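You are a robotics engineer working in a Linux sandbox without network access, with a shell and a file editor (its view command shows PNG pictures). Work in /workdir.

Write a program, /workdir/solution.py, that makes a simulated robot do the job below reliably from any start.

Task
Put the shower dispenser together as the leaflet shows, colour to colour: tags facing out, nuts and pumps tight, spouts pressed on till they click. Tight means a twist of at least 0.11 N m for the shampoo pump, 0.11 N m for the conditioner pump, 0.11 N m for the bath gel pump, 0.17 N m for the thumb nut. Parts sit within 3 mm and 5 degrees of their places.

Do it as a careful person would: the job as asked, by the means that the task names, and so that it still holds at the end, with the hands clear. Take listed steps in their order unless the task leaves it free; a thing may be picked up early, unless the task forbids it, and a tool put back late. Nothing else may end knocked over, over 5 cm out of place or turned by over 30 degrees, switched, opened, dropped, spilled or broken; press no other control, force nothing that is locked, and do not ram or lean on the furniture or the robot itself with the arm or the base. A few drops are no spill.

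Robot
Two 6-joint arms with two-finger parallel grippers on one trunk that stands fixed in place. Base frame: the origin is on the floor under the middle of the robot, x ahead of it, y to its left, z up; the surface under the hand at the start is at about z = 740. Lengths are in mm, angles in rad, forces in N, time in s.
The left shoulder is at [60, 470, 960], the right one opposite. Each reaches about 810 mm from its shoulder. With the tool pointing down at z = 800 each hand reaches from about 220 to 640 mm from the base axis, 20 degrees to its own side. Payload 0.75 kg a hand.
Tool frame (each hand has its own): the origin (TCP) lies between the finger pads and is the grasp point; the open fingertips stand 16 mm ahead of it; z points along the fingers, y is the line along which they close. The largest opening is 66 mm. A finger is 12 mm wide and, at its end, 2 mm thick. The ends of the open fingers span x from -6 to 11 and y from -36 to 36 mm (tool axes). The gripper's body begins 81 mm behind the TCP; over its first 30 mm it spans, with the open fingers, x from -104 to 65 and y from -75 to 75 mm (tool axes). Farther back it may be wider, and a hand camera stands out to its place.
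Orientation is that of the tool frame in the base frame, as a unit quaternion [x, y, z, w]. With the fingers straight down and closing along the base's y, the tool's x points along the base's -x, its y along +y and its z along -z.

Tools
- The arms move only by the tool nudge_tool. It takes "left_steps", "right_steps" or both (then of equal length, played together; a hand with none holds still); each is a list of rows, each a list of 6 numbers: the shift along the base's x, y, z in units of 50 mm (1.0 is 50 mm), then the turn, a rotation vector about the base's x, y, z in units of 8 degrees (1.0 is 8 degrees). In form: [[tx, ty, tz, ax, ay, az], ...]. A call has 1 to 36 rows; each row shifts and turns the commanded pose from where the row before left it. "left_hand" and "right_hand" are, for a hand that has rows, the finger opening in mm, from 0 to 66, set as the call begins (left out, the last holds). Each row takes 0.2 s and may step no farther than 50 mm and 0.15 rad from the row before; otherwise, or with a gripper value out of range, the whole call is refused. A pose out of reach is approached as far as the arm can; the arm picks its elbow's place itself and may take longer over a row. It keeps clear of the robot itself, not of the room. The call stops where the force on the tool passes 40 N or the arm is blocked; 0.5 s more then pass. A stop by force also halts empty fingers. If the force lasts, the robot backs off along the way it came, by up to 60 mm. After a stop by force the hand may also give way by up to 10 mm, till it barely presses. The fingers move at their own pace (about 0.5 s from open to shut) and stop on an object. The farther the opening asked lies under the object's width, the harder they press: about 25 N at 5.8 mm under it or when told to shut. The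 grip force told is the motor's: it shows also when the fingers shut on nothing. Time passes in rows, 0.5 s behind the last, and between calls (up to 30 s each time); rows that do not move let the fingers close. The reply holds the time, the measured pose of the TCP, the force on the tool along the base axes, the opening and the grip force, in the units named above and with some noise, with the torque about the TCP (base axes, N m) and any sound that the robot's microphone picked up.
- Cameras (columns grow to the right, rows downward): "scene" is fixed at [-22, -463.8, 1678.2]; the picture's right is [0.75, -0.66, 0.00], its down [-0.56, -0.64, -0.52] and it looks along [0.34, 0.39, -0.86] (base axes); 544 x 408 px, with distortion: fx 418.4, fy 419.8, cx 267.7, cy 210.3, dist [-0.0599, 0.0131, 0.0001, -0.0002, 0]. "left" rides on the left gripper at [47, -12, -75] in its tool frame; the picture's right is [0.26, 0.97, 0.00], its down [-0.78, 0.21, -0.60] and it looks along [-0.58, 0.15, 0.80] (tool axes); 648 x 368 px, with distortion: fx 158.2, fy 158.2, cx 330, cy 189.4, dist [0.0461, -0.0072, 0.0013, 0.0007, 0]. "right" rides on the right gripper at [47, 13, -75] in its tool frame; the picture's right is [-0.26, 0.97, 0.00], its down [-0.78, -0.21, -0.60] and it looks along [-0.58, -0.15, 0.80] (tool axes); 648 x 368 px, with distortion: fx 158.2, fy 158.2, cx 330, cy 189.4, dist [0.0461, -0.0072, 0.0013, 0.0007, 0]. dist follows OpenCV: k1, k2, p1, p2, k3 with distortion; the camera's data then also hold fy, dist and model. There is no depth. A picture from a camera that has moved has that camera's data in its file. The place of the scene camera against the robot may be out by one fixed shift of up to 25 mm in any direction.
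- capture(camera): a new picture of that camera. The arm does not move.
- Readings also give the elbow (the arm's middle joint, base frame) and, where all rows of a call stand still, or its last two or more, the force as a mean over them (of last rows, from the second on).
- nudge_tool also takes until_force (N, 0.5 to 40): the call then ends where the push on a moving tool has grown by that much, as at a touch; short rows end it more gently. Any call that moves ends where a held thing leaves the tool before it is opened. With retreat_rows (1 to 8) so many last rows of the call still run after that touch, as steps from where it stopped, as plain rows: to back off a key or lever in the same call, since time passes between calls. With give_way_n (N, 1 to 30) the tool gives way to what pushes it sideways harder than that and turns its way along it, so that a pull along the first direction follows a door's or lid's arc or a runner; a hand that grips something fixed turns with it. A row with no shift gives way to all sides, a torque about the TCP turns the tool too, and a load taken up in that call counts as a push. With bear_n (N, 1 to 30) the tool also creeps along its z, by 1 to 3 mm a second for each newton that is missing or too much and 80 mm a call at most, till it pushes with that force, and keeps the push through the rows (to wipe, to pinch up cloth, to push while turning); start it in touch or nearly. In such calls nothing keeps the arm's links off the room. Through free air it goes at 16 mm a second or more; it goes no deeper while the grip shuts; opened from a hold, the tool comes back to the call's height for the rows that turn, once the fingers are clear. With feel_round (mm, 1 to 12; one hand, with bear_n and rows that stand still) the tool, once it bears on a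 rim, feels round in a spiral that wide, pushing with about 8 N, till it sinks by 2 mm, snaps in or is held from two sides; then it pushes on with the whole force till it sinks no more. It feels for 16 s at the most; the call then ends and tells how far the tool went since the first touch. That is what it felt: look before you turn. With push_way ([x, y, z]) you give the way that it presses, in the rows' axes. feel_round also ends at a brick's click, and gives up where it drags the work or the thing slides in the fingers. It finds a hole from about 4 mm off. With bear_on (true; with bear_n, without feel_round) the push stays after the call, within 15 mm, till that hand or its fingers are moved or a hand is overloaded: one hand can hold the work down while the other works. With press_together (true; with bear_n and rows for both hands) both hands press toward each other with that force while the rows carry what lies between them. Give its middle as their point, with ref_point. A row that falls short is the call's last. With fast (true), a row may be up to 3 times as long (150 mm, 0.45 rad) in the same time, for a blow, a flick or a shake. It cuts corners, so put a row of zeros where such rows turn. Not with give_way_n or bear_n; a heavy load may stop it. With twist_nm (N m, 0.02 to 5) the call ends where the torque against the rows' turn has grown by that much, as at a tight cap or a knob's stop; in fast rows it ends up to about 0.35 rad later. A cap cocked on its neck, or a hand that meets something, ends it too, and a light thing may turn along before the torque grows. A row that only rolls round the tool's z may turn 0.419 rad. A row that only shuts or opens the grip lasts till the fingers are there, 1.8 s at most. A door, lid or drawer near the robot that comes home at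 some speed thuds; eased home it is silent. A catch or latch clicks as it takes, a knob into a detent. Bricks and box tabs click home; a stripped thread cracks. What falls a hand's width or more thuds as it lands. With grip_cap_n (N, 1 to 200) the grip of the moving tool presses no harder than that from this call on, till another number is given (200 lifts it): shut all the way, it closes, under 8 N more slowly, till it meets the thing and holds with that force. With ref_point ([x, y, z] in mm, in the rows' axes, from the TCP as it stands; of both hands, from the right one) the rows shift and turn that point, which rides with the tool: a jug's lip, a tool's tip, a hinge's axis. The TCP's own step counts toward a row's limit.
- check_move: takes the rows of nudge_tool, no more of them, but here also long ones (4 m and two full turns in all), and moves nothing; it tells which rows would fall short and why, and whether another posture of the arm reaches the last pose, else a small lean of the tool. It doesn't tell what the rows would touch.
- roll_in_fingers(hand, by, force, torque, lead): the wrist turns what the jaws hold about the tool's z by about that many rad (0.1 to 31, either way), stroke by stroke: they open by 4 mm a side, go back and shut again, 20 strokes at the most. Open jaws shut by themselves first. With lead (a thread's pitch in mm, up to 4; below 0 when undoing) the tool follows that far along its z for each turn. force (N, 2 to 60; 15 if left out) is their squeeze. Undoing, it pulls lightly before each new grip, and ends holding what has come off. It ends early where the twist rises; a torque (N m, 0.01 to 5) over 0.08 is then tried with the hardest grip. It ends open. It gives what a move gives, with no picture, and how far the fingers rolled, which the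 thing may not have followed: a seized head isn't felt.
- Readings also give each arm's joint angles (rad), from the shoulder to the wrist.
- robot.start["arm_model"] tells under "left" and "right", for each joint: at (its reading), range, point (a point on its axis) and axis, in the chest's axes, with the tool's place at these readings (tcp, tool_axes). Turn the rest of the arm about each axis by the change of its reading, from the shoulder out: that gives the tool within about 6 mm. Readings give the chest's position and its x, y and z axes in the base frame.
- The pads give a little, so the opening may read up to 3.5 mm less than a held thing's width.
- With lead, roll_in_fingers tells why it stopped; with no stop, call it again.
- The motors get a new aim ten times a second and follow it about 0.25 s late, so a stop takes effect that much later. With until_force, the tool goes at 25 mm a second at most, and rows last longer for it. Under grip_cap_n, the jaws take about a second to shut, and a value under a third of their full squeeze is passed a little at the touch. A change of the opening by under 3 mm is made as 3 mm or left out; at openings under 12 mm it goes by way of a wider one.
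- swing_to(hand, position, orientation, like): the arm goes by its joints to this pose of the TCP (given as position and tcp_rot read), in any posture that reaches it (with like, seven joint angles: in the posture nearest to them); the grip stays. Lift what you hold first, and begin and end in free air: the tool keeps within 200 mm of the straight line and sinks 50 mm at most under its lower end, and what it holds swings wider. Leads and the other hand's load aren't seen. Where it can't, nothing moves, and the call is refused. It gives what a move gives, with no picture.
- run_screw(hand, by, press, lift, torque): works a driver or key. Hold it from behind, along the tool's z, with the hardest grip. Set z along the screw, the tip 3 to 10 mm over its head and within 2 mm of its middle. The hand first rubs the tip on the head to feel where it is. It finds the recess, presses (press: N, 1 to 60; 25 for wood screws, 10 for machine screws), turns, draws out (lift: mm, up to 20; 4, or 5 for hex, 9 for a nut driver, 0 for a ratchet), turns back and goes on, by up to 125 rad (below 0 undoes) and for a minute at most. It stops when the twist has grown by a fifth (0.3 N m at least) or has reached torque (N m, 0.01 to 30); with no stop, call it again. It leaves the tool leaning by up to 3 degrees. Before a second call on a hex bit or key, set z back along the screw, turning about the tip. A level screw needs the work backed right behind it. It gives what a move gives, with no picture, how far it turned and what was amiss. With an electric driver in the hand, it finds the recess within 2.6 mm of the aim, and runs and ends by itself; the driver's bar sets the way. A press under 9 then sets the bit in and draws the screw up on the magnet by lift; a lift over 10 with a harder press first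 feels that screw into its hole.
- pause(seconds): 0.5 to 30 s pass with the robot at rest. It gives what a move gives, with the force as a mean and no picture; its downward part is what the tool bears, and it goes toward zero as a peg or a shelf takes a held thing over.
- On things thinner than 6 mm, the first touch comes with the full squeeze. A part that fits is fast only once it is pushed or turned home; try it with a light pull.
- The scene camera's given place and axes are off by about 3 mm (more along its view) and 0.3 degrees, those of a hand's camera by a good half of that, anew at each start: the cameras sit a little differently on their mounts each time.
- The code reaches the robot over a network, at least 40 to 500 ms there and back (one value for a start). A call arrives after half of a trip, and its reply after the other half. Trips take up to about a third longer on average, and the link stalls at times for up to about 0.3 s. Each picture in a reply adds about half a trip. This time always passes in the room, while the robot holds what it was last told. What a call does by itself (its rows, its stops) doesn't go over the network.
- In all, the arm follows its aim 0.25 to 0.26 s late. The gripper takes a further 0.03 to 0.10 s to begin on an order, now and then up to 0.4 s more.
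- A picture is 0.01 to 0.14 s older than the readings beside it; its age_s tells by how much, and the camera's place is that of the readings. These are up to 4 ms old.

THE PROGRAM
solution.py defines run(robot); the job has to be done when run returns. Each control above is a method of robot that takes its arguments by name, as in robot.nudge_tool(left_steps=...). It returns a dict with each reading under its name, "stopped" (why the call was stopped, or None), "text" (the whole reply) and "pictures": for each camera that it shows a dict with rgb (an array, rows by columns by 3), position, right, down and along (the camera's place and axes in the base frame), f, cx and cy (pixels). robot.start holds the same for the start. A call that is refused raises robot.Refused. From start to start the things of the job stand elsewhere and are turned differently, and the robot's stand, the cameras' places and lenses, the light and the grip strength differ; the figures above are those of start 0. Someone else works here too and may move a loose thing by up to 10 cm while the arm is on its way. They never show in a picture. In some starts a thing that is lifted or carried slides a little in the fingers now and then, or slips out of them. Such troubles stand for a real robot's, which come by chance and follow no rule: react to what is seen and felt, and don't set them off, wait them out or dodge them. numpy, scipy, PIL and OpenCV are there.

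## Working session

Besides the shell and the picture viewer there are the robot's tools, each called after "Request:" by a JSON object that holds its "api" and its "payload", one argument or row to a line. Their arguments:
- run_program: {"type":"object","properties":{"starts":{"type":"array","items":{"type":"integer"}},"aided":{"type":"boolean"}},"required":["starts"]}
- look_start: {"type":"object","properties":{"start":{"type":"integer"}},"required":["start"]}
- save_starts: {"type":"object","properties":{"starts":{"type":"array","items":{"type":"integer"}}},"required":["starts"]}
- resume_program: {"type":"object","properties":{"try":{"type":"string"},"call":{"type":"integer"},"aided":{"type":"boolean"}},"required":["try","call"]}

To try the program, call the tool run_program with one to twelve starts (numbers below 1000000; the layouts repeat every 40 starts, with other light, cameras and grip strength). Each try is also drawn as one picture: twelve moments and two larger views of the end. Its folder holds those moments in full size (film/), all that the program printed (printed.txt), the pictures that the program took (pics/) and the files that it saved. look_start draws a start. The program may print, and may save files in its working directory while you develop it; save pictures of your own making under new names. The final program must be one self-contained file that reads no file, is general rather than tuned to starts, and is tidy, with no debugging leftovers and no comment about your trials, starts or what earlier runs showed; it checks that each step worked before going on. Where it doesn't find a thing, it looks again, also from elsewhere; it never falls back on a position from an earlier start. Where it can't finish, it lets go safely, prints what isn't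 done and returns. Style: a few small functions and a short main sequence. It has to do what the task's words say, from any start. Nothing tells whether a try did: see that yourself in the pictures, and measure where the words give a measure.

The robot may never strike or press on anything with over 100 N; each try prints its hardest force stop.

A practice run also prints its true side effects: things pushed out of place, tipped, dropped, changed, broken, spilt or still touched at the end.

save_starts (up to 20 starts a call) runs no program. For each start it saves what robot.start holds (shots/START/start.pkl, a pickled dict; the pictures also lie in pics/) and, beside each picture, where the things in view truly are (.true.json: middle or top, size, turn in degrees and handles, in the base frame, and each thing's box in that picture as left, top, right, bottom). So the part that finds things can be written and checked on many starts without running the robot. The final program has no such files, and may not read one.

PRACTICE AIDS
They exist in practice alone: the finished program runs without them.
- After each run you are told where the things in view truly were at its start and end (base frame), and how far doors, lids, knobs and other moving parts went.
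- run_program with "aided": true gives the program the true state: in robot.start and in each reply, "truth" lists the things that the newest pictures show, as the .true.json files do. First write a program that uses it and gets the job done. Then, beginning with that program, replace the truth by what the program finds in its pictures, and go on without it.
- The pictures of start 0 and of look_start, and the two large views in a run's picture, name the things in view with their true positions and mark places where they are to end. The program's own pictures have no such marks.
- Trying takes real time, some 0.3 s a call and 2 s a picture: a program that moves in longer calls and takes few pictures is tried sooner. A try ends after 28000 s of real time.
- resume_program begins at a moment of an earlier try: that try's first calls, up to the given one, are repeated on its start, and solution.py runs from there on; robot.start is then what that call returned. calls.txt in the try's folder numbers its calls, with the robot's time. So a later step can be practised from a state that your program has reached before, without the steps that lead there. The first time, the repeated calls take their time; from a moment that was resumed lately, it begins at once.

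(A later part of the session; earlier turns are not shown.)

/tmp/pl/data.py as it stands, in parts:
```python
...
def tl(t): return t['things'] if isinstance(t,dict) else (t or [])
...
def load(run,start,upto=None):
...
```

View /workdir/view/a.png

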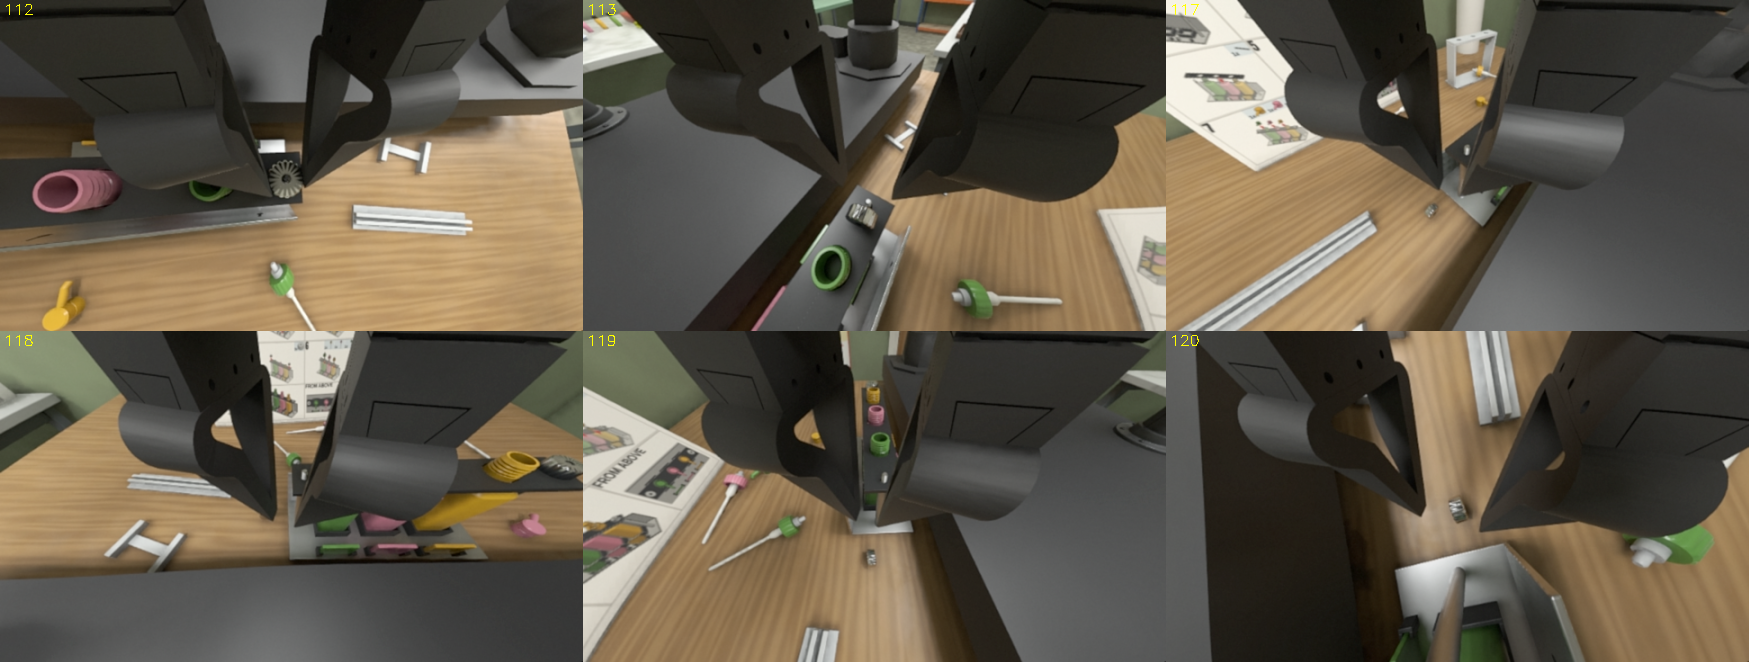

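```bash
cd /workdir/src; python3 - <<'E'
from data import *
L=notes.load('056','223')
for l in L[479:499]:
    r=l['r']
    print(l['n'],[ (t['centre'],t.get('tilt')) for t in tl(r.get('truth')) if 'nut' in t['name'] and t['centre'][1]>0], r.get('right_position'), r.get('right_gripper_width'), r.get('right_wrist_force'), r.get('heard'))
print([t for t in tl(L[495]['r'].get('truth')) if 'nut' in t['name'] or 'holder' in t['name']])
E
grep -h -A1 -E "\] passed" ../runs/05[046]_*/notes.txt >/dev/null; python3 - <<'E'
import glob,re
for f in sorted(glob.glob('/workdir/runs/0[45]*_start*/notes.txt')):
    part='';buf=[]
    for l in open(f):
        if '=====' in l: part=l
        if 'nut' in part:
            if 'sink' in l or 'raked' in l: buf.append(l.split('] ')[1].split()[0][0]+':'+re.findall(r'\[([^\]]*)\]',l)[1].split()[2])
            if 'passed' in l: buf.append('P'+l.split('TRUE')[1].strip() if 'TRUE' in l else 'P')
            if 'placed' in l or 'TROUBLE' in l:
                if buf: print(f[14:26],' '.join(buf),'|',l.split('] ',1)[1].strip()[:60])
                buf=[]
E
```

```text
479 [([258.0, 91.0, 918.0], 0)] [249.3, 90.9, 929.0] 22.9 [1.6, 2.2, 1.3] None
480 [([258.0, 91.0, 918.0], 0)] None None None None
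481 [([261.0, 83.0, 892.0], 1)] [252.2, 82.0, 903.3] 22.9 [2.8, 11.8, 0.2] None
482 [([259.0, 84.0, 892.0], 0)] [251.1, 83.3, 903.4] 22.9 [1.4, 10.8, -0.7] None
483 [([258.0, 84.0, 889.0], 1)] [250.1, 83.0, 899.8] 22.9 [0.3, -2.3, 1.1] None
484 [([258.0, 84.0, 889.0], 1)] [249.6, 83.4, 899.6] 22.9 [0.3, 8.5, -0.2] None
485 [([259.0, 83.0, 895.0], 1)] [250.4, 82.3, 906.2] 22.9 [0.2, 3.8, -2.1] None
486 [([257.0, 88.0, 900.0], 0)] [248.2, 87.4, 911.5] 22.9 [-1.6, -7.1, -0.9] None
487 [([258.0, 89.0, 897.0], 0)] [249.6, 88.1, 908.3] 22.9 [-1.4, -7.7, -0.8] None
488 [([256.0, 89.0, 896.0], 0)] [247.9, 88.6, 906.8] 22.9 [-0.2, -4.9, 1.5] None
489 [([257.0, 89.0, 894.0], 1)] [248.9, 88.4, 904.7] 22.9 [-2.1, -9.3, -0.4] None
490 [([259.0, 88.0, 895.0], 1)] [250.4, 87.2, 905.6] 22.9 [0.1, 3.2, -2.2] None
491 [([260.0, 89.0, 885.0], 1)] [251.4, 88.1, 895.4] 22.9 [-0.3, 0.3, 1.8] None
492 [([259.0, 88.0, 885.0], 0)] [250.7, 88.0, 895.3] 22.9 [3.5, 11.3, 2.2] None
493 [([259.0, 88.0, 885.0], 0)] None None None None
494 [([260.0, 77.0, 880.0], 84)] [248.1, 87.6, 894.8] 33.9 [1.4, 8.1, -0.3] None
495 [([260.0, 76.0, 879.0], 90)] [247.7, 87.1, 932.4] 33.9 [0.3, -1.4, -4.0] None
496 [([260.0, 76.0, 879.0], 90)] [269.1, -500.8, 1093.3] 33.9 [4.7, -0.3, 2.4] None
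497 [([260.0, 76.0, 879.0], 90)] [268.4, -500.7, 1092.6] 33.9 [3.8, -0.4, 1.5] None
498 [([260.0, 76.0, 879.0], 90)] None None None None
[{'name': 'dispenser holder', 'centre': [251.0, -37.0, 809.0], 'size': [290.0, 110.0, 138.0], 'yaw': -91.0, 'tilt': 0, 'foot_top_z': [740.0, 878.0]}, {'name': 'thumb nut', 'centre': [260.0, 76.0, 879.0], 'size': [25.0, 24.0, 12.0], 'yaw': 8.0, 'tilt': 90, 'foot_top_z': [867.0, 891.0]}, {'name': 'thumb nut', 'centre': [255.0, -165.0, 873.0], 'size': [25.0, 24.0, 12.0], 'yaw': -41.0, 'tilt': 0, 'foot_top_z': [867.0, 879.0]}]
040_start61/ s:-0.16 | placed TRUE [ 0.1 -0.8 -0.5] yaw -87 tilt 0
040_start61/ s:1.65 | placed TRUE [-0.8 -1.4 -0.5] yaw 171 tilt 0
040_start64/ s:4.19 r:3.83 s:3.82 r:0.79 s:-0.73 | placed TRUE [ 0.   0.  -0.5] yaw -93 tilt 0
040_start64/ s:1.8 | placed TRUE [ 104.   -49.  -129.5] yaw 4 tilt 21
040_start64/ s:-5.48 | TROUBLE the thumb nut does not go in
040_start64/ s:-6.35 | TROUBLE the thumb nut does not go in
040_start64/ s:-5.69 | TROUBLE the thumb nut does not go in
040_start64/ s:-5.01 | TROUBLE the thumb nut does not go in
040_start64/ s:-0.05 r:-4.53 s:-4.67 | TROUBLE the thumb nut does not go in
040_start67/ s:5.32 | placed TRUE [-2.5 11.7 -0.5] yaw -3 tilt 90
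040_start68/ s:7.5 r:2.71 s:2.63 | placed TRUE [-0.  -1.1 -0.5] yaw 37 tilt 0
040_start68/ s:-0.25 | placed TRUE [-0.3  1.1 -0.5] yaw 116 tilt 0
040_start72/ s:0.63 r:-4.61 s:-4.95 | TROUBLE the thumb nut does not go in
040_start72/ s:0.84 | placed TRUE [ 0.5  0.5 -0.5] yaw 173 tilt 0
040_start72/ s:11.55 r:11.31 s:11.32 r:11.43 s:11.03 r:11.52 s:11.15 r:11.41 s:11.25 r:11.2 s:11.15 | TROUBLE the thumb nut does not go in
040_start72/ s:11.25 r:11.44 s:10.96 r:11.25 s:11.16 r:11.24 s:10.94 r:11.34 s:11.37 r:11.44 s:11.18 | TROUBLE the thumb nut does not go in
040_start76/ s:0.35 | placed TRUE [-0.1 -1.2 -0.5] yaw 43 tilt 0
040_start76/ s:0.34 | placed TRUE [ 0.   1.  -0.5] yaw -95 tilt 0
040_start79/ s:3.7 r:3.68 s:3.77 r:-1.29 s:-1.46 | placed TRUE [ 0.1  1.2 -0.5] yaw -90 tilt 0
040_start79/ s:3.59 r:0.45 s:-1.67 | placed TRUE [ 0.1 -1.2 -0.5] yaw -51 tilt 0
043_start41/ s:4.64 s:-0.14 | placed TRUE [-0.1  0.4 -0.5] yaw -95 tilt 0
043_start44/ s:6.26 s:-0.32 | placed TRUE [-0.1 -0.2 -0.5] yaw -91 tilt 0
043_start44/ s:6.71 s:-0.08 | placed TRUE [-0.1 -0.3 -0.5] yaw 170 tilt 0
043_start46/ s:4.75 s:3.79 r:-0.75 s:-0.82 | placed TRUE [ 0.2 -1.  -0.5] yaw -68 tilt 0
043_start46/ s:5.6 s:-0.24 | placed TRUE [ 0.1 -0.5 -0.5] yaw -105 tilt 0
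043_start47/ s:6.58 s:0.2 | placed TRUE [ 0.8  1.5 -0.5] yaw 84 tilt 0
043_start47/ s:3.85 s:-1.26 | placed TRUE [ 0.2 -0.4 -0.5] yaw -178 tilt 0
043_start50/ s:5.48 s:0.32 | placed TRUE [ 0.1  0.7 -0.5] yaw 161 tilt 0
043_start50/ s:6.06 s:-0.05 | placed TRUE [-0.4 -0.9 -0.5] yaw 161 tilt 0
043_start51/ s:5.69 s:-0.29 | placed TRUE [ 0.3  0.5 -0.5] yaw -157 tilt 0
043_start51/ s:7.74 s:3.83 r:2.92 s:2.42 | placed TRUE [-1.4  9.8  0.5] yaw -24 tilt 41
043_start53/ s:5.36 s:4.91 r:-0.12 s:-0.46 | placed TRUE [ 0.1 -0.8 -0.5] yaw -108 tilt 0
043_start53/ s:6.22 s:5.28 r:0.37 s:0.33 | placed TRUE [-0.7  0.6 -0.5] yaw -142 tilt 0
043_start59/ s:7. s:5.06 r:3.82 s:-0.38 | placed TRUE [ 0.3  1.1 -0.5] yaw 101 tilt 0
043_start59/ s:5.78 s:-0.48 | placed TRUE [-0.  -0.1 -0.5] yaw 89 tilt 0
043_start71/ s:6.36 s:4.42 r:4.62 s:4.71 r:0.33 s:-0.49 | placed TRUE [ 0.6 -0.1 -0.5] yaw 15 tilt 0
043_start71/ s:12.99 s:-8.05 | TROUBLE the thumb nut does not go in
043_start71/ s:5.3 s:4.78 r:4.86 s:4.76 r:-0.36 s:-0.22 | placed TRUE [ 0.1  0.7 -0.5] yaw 147 tilt 0
045_start101 s:5.84 s:-0.16 P[ 0.2 -1.1 -1.9] yaw -70 tilt 0 | placed TRUE [ 0.4 -1.1 -0.5] yaw -70 tilt 0
045_start101 s:6.63 s:0.19 P[-0.1 -1.5 -2.1] yaw 173 tilt 0 | placed TRUE [-0.1 -0.9 -0.5] yaw 173 tilt 0
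045_start102 s:5.11 s:0.13 P[ 0.1 -1.1 -0.3] yaw 13 tilt 0 | placed TRUE [ 0.   0.  -0.5] yaw 13 tilt 0
045_start102 s:5.6 s:-0.07 P[-0.1  1.2 -0.9] yaw -5 tilt 0 | placed TRUE [ 0.   1.  -0.5] yaw -5 tilt 0
045_start104 s:5.19 s:5.09 r:1.74 s:0.14 P[ 1.  -0.4 -0.3] yaw -95 tilt 0 | placed TRUE [ 0.   0.  -0.5] yaw -95 tilt 0
045_start104 s:5.4 s:0.04 P[-0.4 -1.2 -1.1] yaw 129 tilt 0 | placed TRUE [-0.   0.  -0.5] yaw 129 tilt 0
045_start105 s:5.64 s:0.04 P[ 0.1  1.  -1.5] yaw -74 tilt 0 | placed TRUE [-0.1  1.2 -0.5] yaw -74 tilt 0
045_start105 s:6.9 s:5.1 r:5.06 s:4.7 r:4.65 s:4.79 r:5.05 s:4.94 r:4.93 s:5. r:1.19 s:0.05 P[-0.4  0.3 -0.7] yaw -7 tilt 0 | placed TRUE [-0.1 -0.9 -0.5] yaw -7 tilt 0
045_start107 s:6.79 s:4.7 r:-0.22 s:-0.38 P[ 0.1  2.  -1.8] yaw 84 tilt 0 | placed TRUE [-0.2  0.5 -0.5] yaw 84 tilt 0
045_start107 s:4.15 s:5.04 r:0.04 s:-0.05 P[-0.8 -2.9  0.5] yaw 25 tilt 0 | placed TRUE [ 0.1 -0.6 -0.5] yaw 25 tilt 0
045_start108 s:3.64 s:0.1 P[ 1.4 -0.9  0.2] yaw 14 tilt 0 | placed TRUE [ 0.  -0.1 -0.5] yaw 14 tilt 0
045_start108 s:7.64 s:-2.66 P[ 0.4  0.8 -0.5] yaw 118 tilt 0 | placed TRUE [-0.3  0.1 -0.5] yaw 118 tilt 0
045_start109 s:7.41 s:-0.81 P[-1.4  0.9 -1.6] yaw -91 tilt 0 | placed TRUE [-0.7  1.2 -0.5] yaw -91 tilt 0
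045_start109 s:5.31 s:-1.4 P[ 0.7 -0.4  0.8] yaw -178 tilt 0 | placed TRUE [-0.4  0.  -0.5] yaw -178 tilt 0
045_start41/ s:5.77 s:4.36 r:4.49 s:4.22 r:4.36 s:4.27 r:4.49 s:4.14 r:4.18 s:4.35 r:4.31 s:4.51 | TROUBLE the thumb nut does not go in
045_start41/ s:5.5 s:3.96 r:3.98 s:4.13 r:-0.72 s:-0.7 P[0.4 0.2 0.1] yaw -110 tilt 0 | placed TRUE [-0.8 -0.3 -0.5] yaw -110 tilt 0
045_start41/ s:6.38 s:-0.12 P[ 0.1 -1.6 -1.9] yaw -95 tilt 0 | placed TRUE [-0.3 -1.6 -0.5] yaw -95 tilt 0
045_start91/ s:5.83 s:-0.33 P[ 1.5 -1.  -1.2] yaw -127 tilt 0 | placed TRUE [ 0.2 -1.  -0.5] yaw -127 tilt 0
045_start91/ s:3.1 s:4.85 r:-0.18 s:-0.27 P[ 1.9 -0.9  1.3] yaw -97 tilt 0 | placed TRUE [ 0.1  0.2 -0.5] yaw -97 tilt 0
045_start93/ s:4.54 s:2.53 r:-0.19 s:-0.43 P[ 1.6 -0.8 -0.1] yaw -110 tilt 0 | placed TRUE [-0.1 -1.2 -0.5] yaw -110 tilt 0
045_start93/ s:5.48 s:6.93 r:2.64 s:2.43 r:2.68 s:2.88 r:3.04 s:3.02 r:3.75 s:3.72 r:3.01 s:2.81 | TROUBLE the thumb nut does not go in
045_start93/ s:8.3 s:3.94 r:-0.58 s:-0.32 P[ 1.1 -0.3 -3.8] yaw -125 tilt 0 | placed TRUE [-0.   0.  -0.5] yaw -125 tilt 0
046_start110 s:2.48 s:4.11 r:4.35 s:4.14 r:3.72 s:-0.19 P[-0.5 -2.7  1.7] yaw 77 tilt 0 | placed TRUE [-0.4  0.3 -0.5] yaw 77 tilt 0
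046_start110 s:5.98 s:-0.12 P[ 0.7  1.7 -1.6] yaw 112 tilt 0 | placed TRUE [ 0.3  0.9 -0.5] yaw 112 tilt 0
046_start111 s:6.79 s:4.57 r:-0.24 s:-0.14 P[ 1.3 -0.2 -1.7] yaw 8 tilt 0 | placed TRUE [ 0.4 -0.  -0.5] yaw 8 tilt 0
046_start111 s:2.25 s:4.15 r:-0.08 s:-0.15 P[-0.5 -3.1  1.7] yaw 150 tilt 0 | placed TRUE [ 0.7 -0.9 -0.5] yaw 150 tilt 0
046_start112 s:6.47 s:5.03 r:0.11 s:-0.11 P[-0.  -2.1 -1.1] yaw 170 tilt 0 | placed TRUE [-0.2 -1.  -0.5] yaw 170 tilt 0
046_start112 s:4.43 s:4.71 r:-0.36 s:-0.24 P[0.9 1.8 1. ] yaw -137 tilt 0 | placed TRUE [-0.1 -0.9 -0.5] yaw -138 tilt 0
046_start113 s:6.9 s:4.88 r:2.76 s:-0.37 P[-0.6 -2.  -1.4] yaw 106 tilt 0 | placed TRUE [-0.5 -0.6 -0.5] yaw 106 tilt 0
046_start113 s:6.8 s:0.25 P[ 1.1  0.5 -2.2] yaw 141 tilt 0 | placed TRUE [ 0.   0.2 -0.5] yaw 141 tilt 0
046_start115 s:6.19 s:-1.52 P[ 1.6 -0.3 -0.5] yaw -50 tilt 0 | placed TRUE [-0.1 -0.4 -0.5] yaw -50 tilt 0
046_start115 s:3.13 s:0.24 P[-0.5  1.6  0.9] yaw -153 tilt 0 | placed TRUE [-0.4  0.3 -0.5] yaw -153 tilt 0
046_start116 s:4.87 s:-0.27 P[ 1.4 -1.6 -0.3] yaw 48 tilt 0 | placed TRUE [-0.1 -1.2 -0.5] yaw 48 tilt 0
046_start116 s:5.55 s:0.25 P[ 0.8 -0.9 -1.3] yaw -108 tilt 0 | placed TRUE [ 0.   0.  -0.5] yaw -108 tilt 0
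046_start117 s:4.17 s:-0.35 P[ 0.4  1.7 -0.4] yaw 145 tilt 0 | placed TRUE [ 0.   1.  -0.5] yaw 145 tilt 0
046_start117 s:5.38 s:-0.4 P[ 1.6 -1.2 -0.8] yaw -126 tilt 0 | placed TRUE [ 0.9 -0.7 -0.5] yaw -126 tilt 0
046_start118 s:4.46 s:5.28 r:0.07 s:0.2 P[-2.   1.7 -0.2] yaw -100 tilt 0 | placed TRUE [ 0.7  1.4 -0.5] yaw -100 tilt 0
046_start118 s:6.59 s:4.28 r:-0.5 s:-0.46 P[ 0.1  0.2 -1.6] yaw 131 tilt 0 | placed TRUE [-0.1  0.9 -0.5] yaw 131 tilt 0
046_start142 s:4.52 s:-0.01 P[ 0.6 -1.8 -0. ] yaw 15 tilt 0 | placed TRUE [ 0.   0.  -0.5] yaw 15 tilt 0
046_start142 s:5.12 s:0.44 P[-0.4 -1.3 -0.9] yaw -6 tilt 0 | placed TRUE [ 0.1 -0.2 -0.5] yaw -6 tilt 0
046_start147 s:4.58 s:-0.15 P[ 0.1  0.1 -0. ] yaw 84 tilt 0 | placed TRUE [-0.2  0.5 -0.5] yaw 84 tilt 0
046_start147 s:7.32 s:3.92 r:-1.05 s:-1. P[-0.8  1.  -2.1] yaw 60 tilt 0 | placed TRUE [ 0.5  0.7 -0.5] yaw 60 tilt 0
050_start119 s:5.19 s:5.14 r:0.15 s:-0.04 P[-0.7 -1.  -0.9] yaw -92 tilt 0 | placed TRUE [ 0.  -1.  -0.5] yaw -92 tilt 0
050_start120 s:4.8 s:0.08 P[ 1.  -0.2 -0.7] yaw 79 tilt 0 | placed TRUE [ 0.1  0.4 -0.5] yaw 79 tilt 0
050_start120 s:7.57 s:4.19 r:2.67 s:0.24 P[ 1.6 -2.1 -3.4] yaw -131 tilt 0 | placed TRUE [ 0.7 -1.3 -0.5] yaw -131 tilt 0
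050_start121 s:5.96 s:4.48 r:0.52 s:0.14 P[ 0.2 -2.  -1.3] yaw -77 tilt 0 | placed TRUE [ 0.9 -0.5 -0.5] yaw -77 tilt 0
050_start121 s:5.7 s:4.34 r:-0.54 s:-0.72 P[-2.   1.4 -1.3] yaw -90 tilt 0 | placed TRUE [-0.1  0.8 -0.5] yaw -91 tilt 0
050_start122 s:7.6 s:5.01 r:5.22 s:5.21 r:5.22 s:5.31 r:0.22 s:0.2 P[-0.3  0.4 -1.8] yaw 85 tilt 0 | placed TRUE [ 0.6  0.8 -0.5] yaw 84 tilt 0
050_start122 s:5.81 s:-0.02 P[ 0.6 -0.9 -1.1] yaw 178 tilt 0 | placed TRUE [ 0.5 -0.4 -0.5] yaw 178 tilt 0
050_start123 s:4.04 s:5.01 r:1.15 s:-1.37 P[-2.3 -2.8  1.7] yaw -152 tilt 0 | placed TRUE [ 0.1 -0.5 -0.5] yaw -152 tilt 0
050_start123 s:5.23 s:-0.08 P[ 1.  -1.2 -0.6] yaw -112 tilt 0 | placed TRUE [ 0.5  0.3 -0.5] yaw -112 tilt 0
050_start124 s:5.55 s:-0.5 P[-1.3 -1.6 -0.8] yaw -90 tilt 0 | placed TRUE [-0.1 -0.2 -0.5] yaw -90 tilt 0
050_start124 s:5.54 s:0.18 P[ 1.2 -1.5 -1.1] yaw 173 tilt 0 | placed TRUE [-0.  -1.5 -0.5] yaw 173 tilt 0
050_start150 s:4.94 s:4.66 r:4.63 s:4.45 r:4.6 s:4.49 r:4.42 s:4.78 r:4.62 s:4.6 r:-0.5 s:-0.57 P[ 0.6 -1.6  0.4] yaw 118 tilt 0 | placed TRUE [-0.7 -0.1 -0.5] yaw 118 tilt 0
050_start150 s:5.58 s:4.85 r:2.22 s:-0.03 P[ 0.2 -0.1 -0.9] yaw 82 tilt 0 | placed TRUE [-0.3  0.4 -0.5] yaw 82 tilt 0
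050_start151 s:6.77 s:3.1 r:-1.65 s:-1.77 P[ 1.2  0.  -0.5] yaw 7 tilt 0 | placed TRUE [ 0.7  0.  -0.5] yaw 7 tilt 0
050_start151 s:5.81 s:5.13 r:0.51 s:0.37 P[ 0.5 -0.4 -1.9] yaw 150 tilt 0 | placed TRUE [-0.1 -0.8 -0.5] yaw 150 tilt 0
050_start154 s:6.31 s:4.93 r:-0.49 s:-0.38 P[ 0.8  1.1 -2.2] yaw -159 tilt 0 | placed TRUE [ 0.9  1.4 -0.5] yaw -160 tilt 0
050_start154 s:6.61 s:5.29 r:0.5 s:0.49 P[-0.5 -0.  -2.7] yaw 135 tilt 0 | placed TRUE [-0.1  0.5 -0.5] yaw 135 tilt 0
050_start158 s:7.13 s:5.07 r:0.03 s:0.08 P[-0.   2.7 -2.8] yaw -100 tilt 0 | placed TRUE [ 0.1  1.1 -0.5] yaw -100 tilt 0
050_start158 s:6. s:0.09 P[ 1.1 -0.9 -1.7] yaw 130 tilt 0 | placed TRUE [ 0.2 -0.7 -0.5] yaw 130 tilt 0
050_start189 s:4.65 s:4.98 r:1.63 s:0.09 P[-0.4 -2.7 -0.3] yaw 147 tilt 0 | placed TRUE [ 0.5 -1.4 -0.5] yaw 147 tilt 0
050_start189 s:3.97 s:0.11 P[ 0.9 -1.9  0.5] yaw -97 tilt 0 | placed TRUE [-0.3 -1.6 -0.5] yaw -97 tilt 0
053_start125 s:5.21 s:0.04 P[-1.1 -0.8 -0.4] yaw 124 tilt 0 | placed TRUE [-0.5  0.3 -0.5] yaw 124 tilt 0
053_start126 s:6.18 s:5.04 r:0.22 s:0.03 P[-0.8  0.3 -2. ] yaw -46 tilt 0 | placed TRUE [-0.4 -0.6 -0.5] yaw -46 tilt 0
053_start126 s:5.78 s:-5.83 | TROUBLE the thumb nut does not go in
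053_start128 s:5.4 s:5.02 r:1.91 s:-0.17 P[-1.3 -0.2 -0.9] yaw -118 tilt 0 | placed TRUE [-0.1  0.4 -0.5] yaw -118 tilt 0
053_start129 s:5.53 s:4.99 r:4.96 s:4.88 r:0.17 s:0.1 P[ 1.2 -0.1  2.5] yaw 33 tilt 0 | placed TRUE [-0.2  0.5 -0.5] yaw 33 tilt 0
053_start129 s:4.37 s:-0.1 P[-0.9  0.9 -0.3] yaw 148 tilt 0 | placed TRUE [-0.2  0.3 -0.5] yaw 148 tilt 0
054_start131 s:4.97 s:0.04 P[ 1.8  0.1 -0.7] yaw -127 tilt 0 | placed TRUE [ 0.8 -0.3 -0.5] yaw -127 tilt 0
054_start131 s:5.33 s:4.85 r:2.1 s:-0.2 P[-0.7  0.4 -1.4] yaw -26 tilt 0 | placed TRUE [-0.7 -0.5 -0.5] yaw -26 tilt 0
054_start132 s:6.49 s:5.13 r:-0.09 s:-0.06 P[-0.3 -0.9 -1.6] yaw -36 tilt 0 | placed TRUE [ 0.2 -0.3 -0.5] yaw -36 tilt 0
054_start132 s:3.43 s:4.91 r:-0.09 s:-0.13 P[-0.3  0.1  1.2] yaw -36 tilt 0 | placed TRUE [-0.6  0.3 -0.5] yaw -36 tilt 0
054_start133 s:7.9 s:5. r:-0.1 s:-0.4 P[-0.1  0.2 -3.3] yaw -164 tilt 0 | placed TRUE [-0.9  0.5 -0.5] yaw -164 tilt 0
054_start133 P P | TROUBLE the right arm was stopped: stopped in row 3 (right h
054_start133 s:5.85 s:4.27 r:0.55 s:0.36 P[-2.8  0.3 -1.9] yaw -124 tilt 0 | placed TRUE [-0.9  0.8 -0.5] yaw -124 tilt 0
054_start134 s:5.28 s:0. P[-0.9  0.3 -0.6] yaw -42 tilt 0 | placed TRUE [-0.6  0.4 -0.5] yaw -42 tilt 0
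054_start134 s:5.04 s:5.13 r:5.2 s:5.13 r:5.08 s:5.16 r:0.06 s:0.15 P[ 0.5 -1.1 -0.6] yaw 67 tilt 0 | placed TRUE [ 0.3  0.7 -0.5] yaw 67 tilt 0
054_start135 s:3.28 s:4.21 r:4.28 s:4.2 r:4.06 s:4.11 r:3.15 s:1.61 r:-0.67 s:-0.82 P[0.4 0.  2. ] yaw -95 tilt 0 | placed TRUE [ 0.3  0.1 -0.5] yaw -95 tilt 0
054_start135 s:4.84 s:-0.14 P[ 0.7 -1.1 -0.5] yaw 33 tilt 0 | placed TRUE [-0.1 -0.3 -0.5] yaw 33 tilt 0
054_start136 s:3.96 s:0.04 P[-0.4 -1.3  0.4] yaw -98 tilt 0 | placed TRUE [-0.4 -0.6 -0.5] yaw -98 tilt 0
054_start136 s:4.23 s:-0.33 P[-0.7 -1.9  0.5] yaw 30 tilt 0 | placed TRUE [-0.3 -1.2 -0.5] yaw 30 tilt 0
054_start137 s:6.22 s:4.77 r:0.04 s:-0.06 P[-0.4  0.7 -1.9] yaw -39 tilt 0 | placed TRUE [-0.2 -0.5 -0.5] yaw -39 tilt 0
054_start137 s:5.93 s:0.27 P[ 0.4  0.3 -1.8] yaw 127 tilt 0 | placed TRUE [-0.1  0.5 -0.5] yaw 127 tilt 0
054_start138 s:4.47 s:4.93 r:4.56 s:4.75 r:5.14 s:5.12 r:1.34 s:0.04 P[-2.2 -0.5  0.3] yaw -152 tilt 0 | placed TRUE [ 0.6  1.6 -0.5] yaw -152 tilt 0
054_start138 s:4.91 s:4.47 r:4.76 s:4.87 r:1.26 s:-0.34 P[-1.   1.2 -0. ] yaw 148 tilt 0 | placed TRUE [-0.3  0.6 -0.5] yaw 148 tilt 0
054_start139 s:4.92 s:5.11 r:0.43 s:0.26 P[ 0.7  1.1 -1.2] yaw 102 tilt 0 | placed TRUE [ 0.5 -0.1 -0.5] yaw 102 tilt 0
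054_start139 s:5.59 s:-0.19 P[ 1.1  1.5 -0.8] yaw 90 tilt 0 | placed TRUE [ 0.3  0.9 -0.5] yaw 90 tilt 0
054_start140 s:4.48 s:4.98 r:2.29 s:0.47 P[1.5 0.8 1.9] yaw 37 tilt 0 | placed TRUE [ 0.4 -0.6 -0.5] yaw 37 tilt 0
054_start140 s:5.17 s:-0.3 P[-0.9 -0.3 -0.6] yaw 77 tilt 0 | placed TRUE [ 0.6  0.4 -0.5] yaw 77 tilt 0
054_start194 s:6.8 s:-0.29 P[-0.3  0.4 -2.2] yaw -166 tilt 0 | placed TRUE [ 0.1 -0.3 -0.5] yaw -166 tilt 0
054_start194 s:5.03 s:0.15 P[ 0.  -0.1 -0.3] yaw 132 tilt 0 | placed TRUE [ 0.1 -1.2 -0.5] yaw 132 tilt 0
054_start198 s:5.73 s:-0.1 P[-1.4 -0.7 -1.5] yaw 132 tilt 0 | placed TRUE [-0.2 -0.4 -0.5] yaw 132 tilt 0
054_start198 s:5.27 s:0.22 P[ 1.5 -1.2 -1. ] yaw -97 tilt 0 | placed TRUE [ 0.7 -1.  -0.5] yaw -99 tilt 0
056_start205 s:5.48 s:-0.19 P[-0.4 -0.6 -0.3] yaw -144 tilt 0 | placed TRUE [ 0.7  0.6 -0.5] yaw -144 tilt 0
056_start205 s:4.23 s:0.07 P[-1.  -0.7  0.5] yaw 125 tilt 0 | placed TRUE [-0.1 -0.3 -0.5] yaw 125 tilt 0
056_start206 s:6.11 s:-0.38 P[ 0.8  0.8 -1.1] yaw -59 tilt 0 | placed TRUE [ 0.2  0.8 -0.5] yaw -59 tilt 0
056_start207 s:3.77 s:5.06 r:4.65 s:4.66 r:4.64 s:4.37 r:5.03 s:4.62 r:4.85 s:4.65 r:1.86 s:-0.33 P[-2.4 -1.7  1. ] yaw -170 tilt 0 | placed TRUE [ 0.   0.  -0.5] yaw -170 tilt 0
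056_start207 s:4.58 s:-0.01 P[ 0.9 -1.  -0.2] yaw 73 tilt 0 | placed TRUE [ 0.1  0.8 -0.5] yaw 72 tilt 0
056_start208 s:3.84 s:-0.1 P[-1.3 -1.7  0.5] yaw -122 tilt 0 | placed TRUE [-0.2 -0.6 -0.5] yaw -122 tilt 0
056_start208 s:4.62 s:5.24 r:0. s:0.22 P[-0.2 -0.9 -0.1] yaw -46 tilt 0 | placed TRUE [-0.5 -0.5 -0.5] yaw -46 tilt 0
056_start209 s:5.22 s:-0.15 P[ 0.8  2.6 -0.3] yaw 31 tilt 0 | placed TRUE [-0.1  1.2 -0.5] yaw 31 tilt 0
056_start209 s:2.94 s:0.2 P[-1.6  2.4  1.5] yaw 148 tilt 0 | placed TRUE [-0.5  0.3 -0.5] yaw 148 tilt 0
056_start210 s:6.89 s:-0.42 P[ 0.3  0.8 -1.8] yaw 153 tilt 0 | placed TRUE [ 0.1  0.7 -0.5] yaw 153 tilt 0
056_start210 s:5.21 s:3.91 r:3.88 s:4.02 r:-0.88 s:-0.74 P[ 1.1 -0.6 -0.3] yaw 160 tilt 0 | placed TRUE [ 0.1 -0.2 -0.5] yaw 159 tilt 0
056_start221 s:5.24 s:4.38 r:4.68 s:4.57 r:0.05 s:-0.24 P[ 0.1 -0.1 -0.9] yaw -90 tilt 0 | placed TRUE [-0.4  0.6 -0.5] yaw -90 tilt 0
056_start221 s:7.61 s:-0.55 P[-0.3 -1.8 -3.1] yaw 173 tilt 0 | placed TRUE [ 0.2 -0.7 -0.5] yaw 173 tilt 0
056_start223 s:6.5 s:4.52 r:2.25 s:-0.11 P[ 0.7  0.  -1.7] yaw 42 tilt 0 | placed TRUE [-0.1  0.2 -0.5] yaw 42 tilt 0
056_start223 s:10.21 s:0.76 P[ 0.9  0.2 -0.5] yaw 178 tilt 0 | placed TRUE [14.9  2.  -0.5] yaw 179 tilt 90
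056_start224 s:5.37 s:-0.36 P[-0.2 -2.1 -0.8] yaw 124 tilt 0 | placed TRUE [ 0.2 -0.8 -0.5] yaw 124 tilt 0
056_start224 s:5.4 s:-0.05 P[ 0.6  0.2 -0.8] yaw -89 tilt 0 | placed TRUE [-0.   0.3 -0.5] yaw -89 tilt 0
056_start225 s:7.11 s:5.2 r:0.35 s:0.13 P[ 0.5  0.2 -2.6] yaw -4 tilt 0 | placed TRUE [ 0.8 -0.8 -0.5] yaw -4 tilt 0
056_start225 s:6.21 s:-0.43 P[ 1.4 -0.1 -1.3] yaw -79 tilt 0 | placed TRUE [ 0.8  0.2 -0.5] yaw -79 tilt 0
056_start226 s:6.9 s:0.17 P[-0.1 -1.6 -2.6] yaw -66 tilt 0 | placed TRUE [-0.  -0.1 -0.5] yaw -66 tilt 0
056_start226 s:5.07 s:0.39 P[-0.2 -0.6 -0.1] yaw -146 tilt 1 | placed TRUE [-0.3  0.5 -0.5] yaw -145 tilt 0
056_start228 s:5.46 s:-0.79 P[ 1.  -0.6 -1.1] yaw 118 tilt 0 | placed TRUE [-0.  -1.1 -0.5] yaw 118 tilt 0
056_start228 s:6.34 s:0.22 P[-0.  -0.2 -1.9] yaw 33 tilt 0 | placed TRUE [-0.   0.9 -0.5] yaw 33 tilt 0
```

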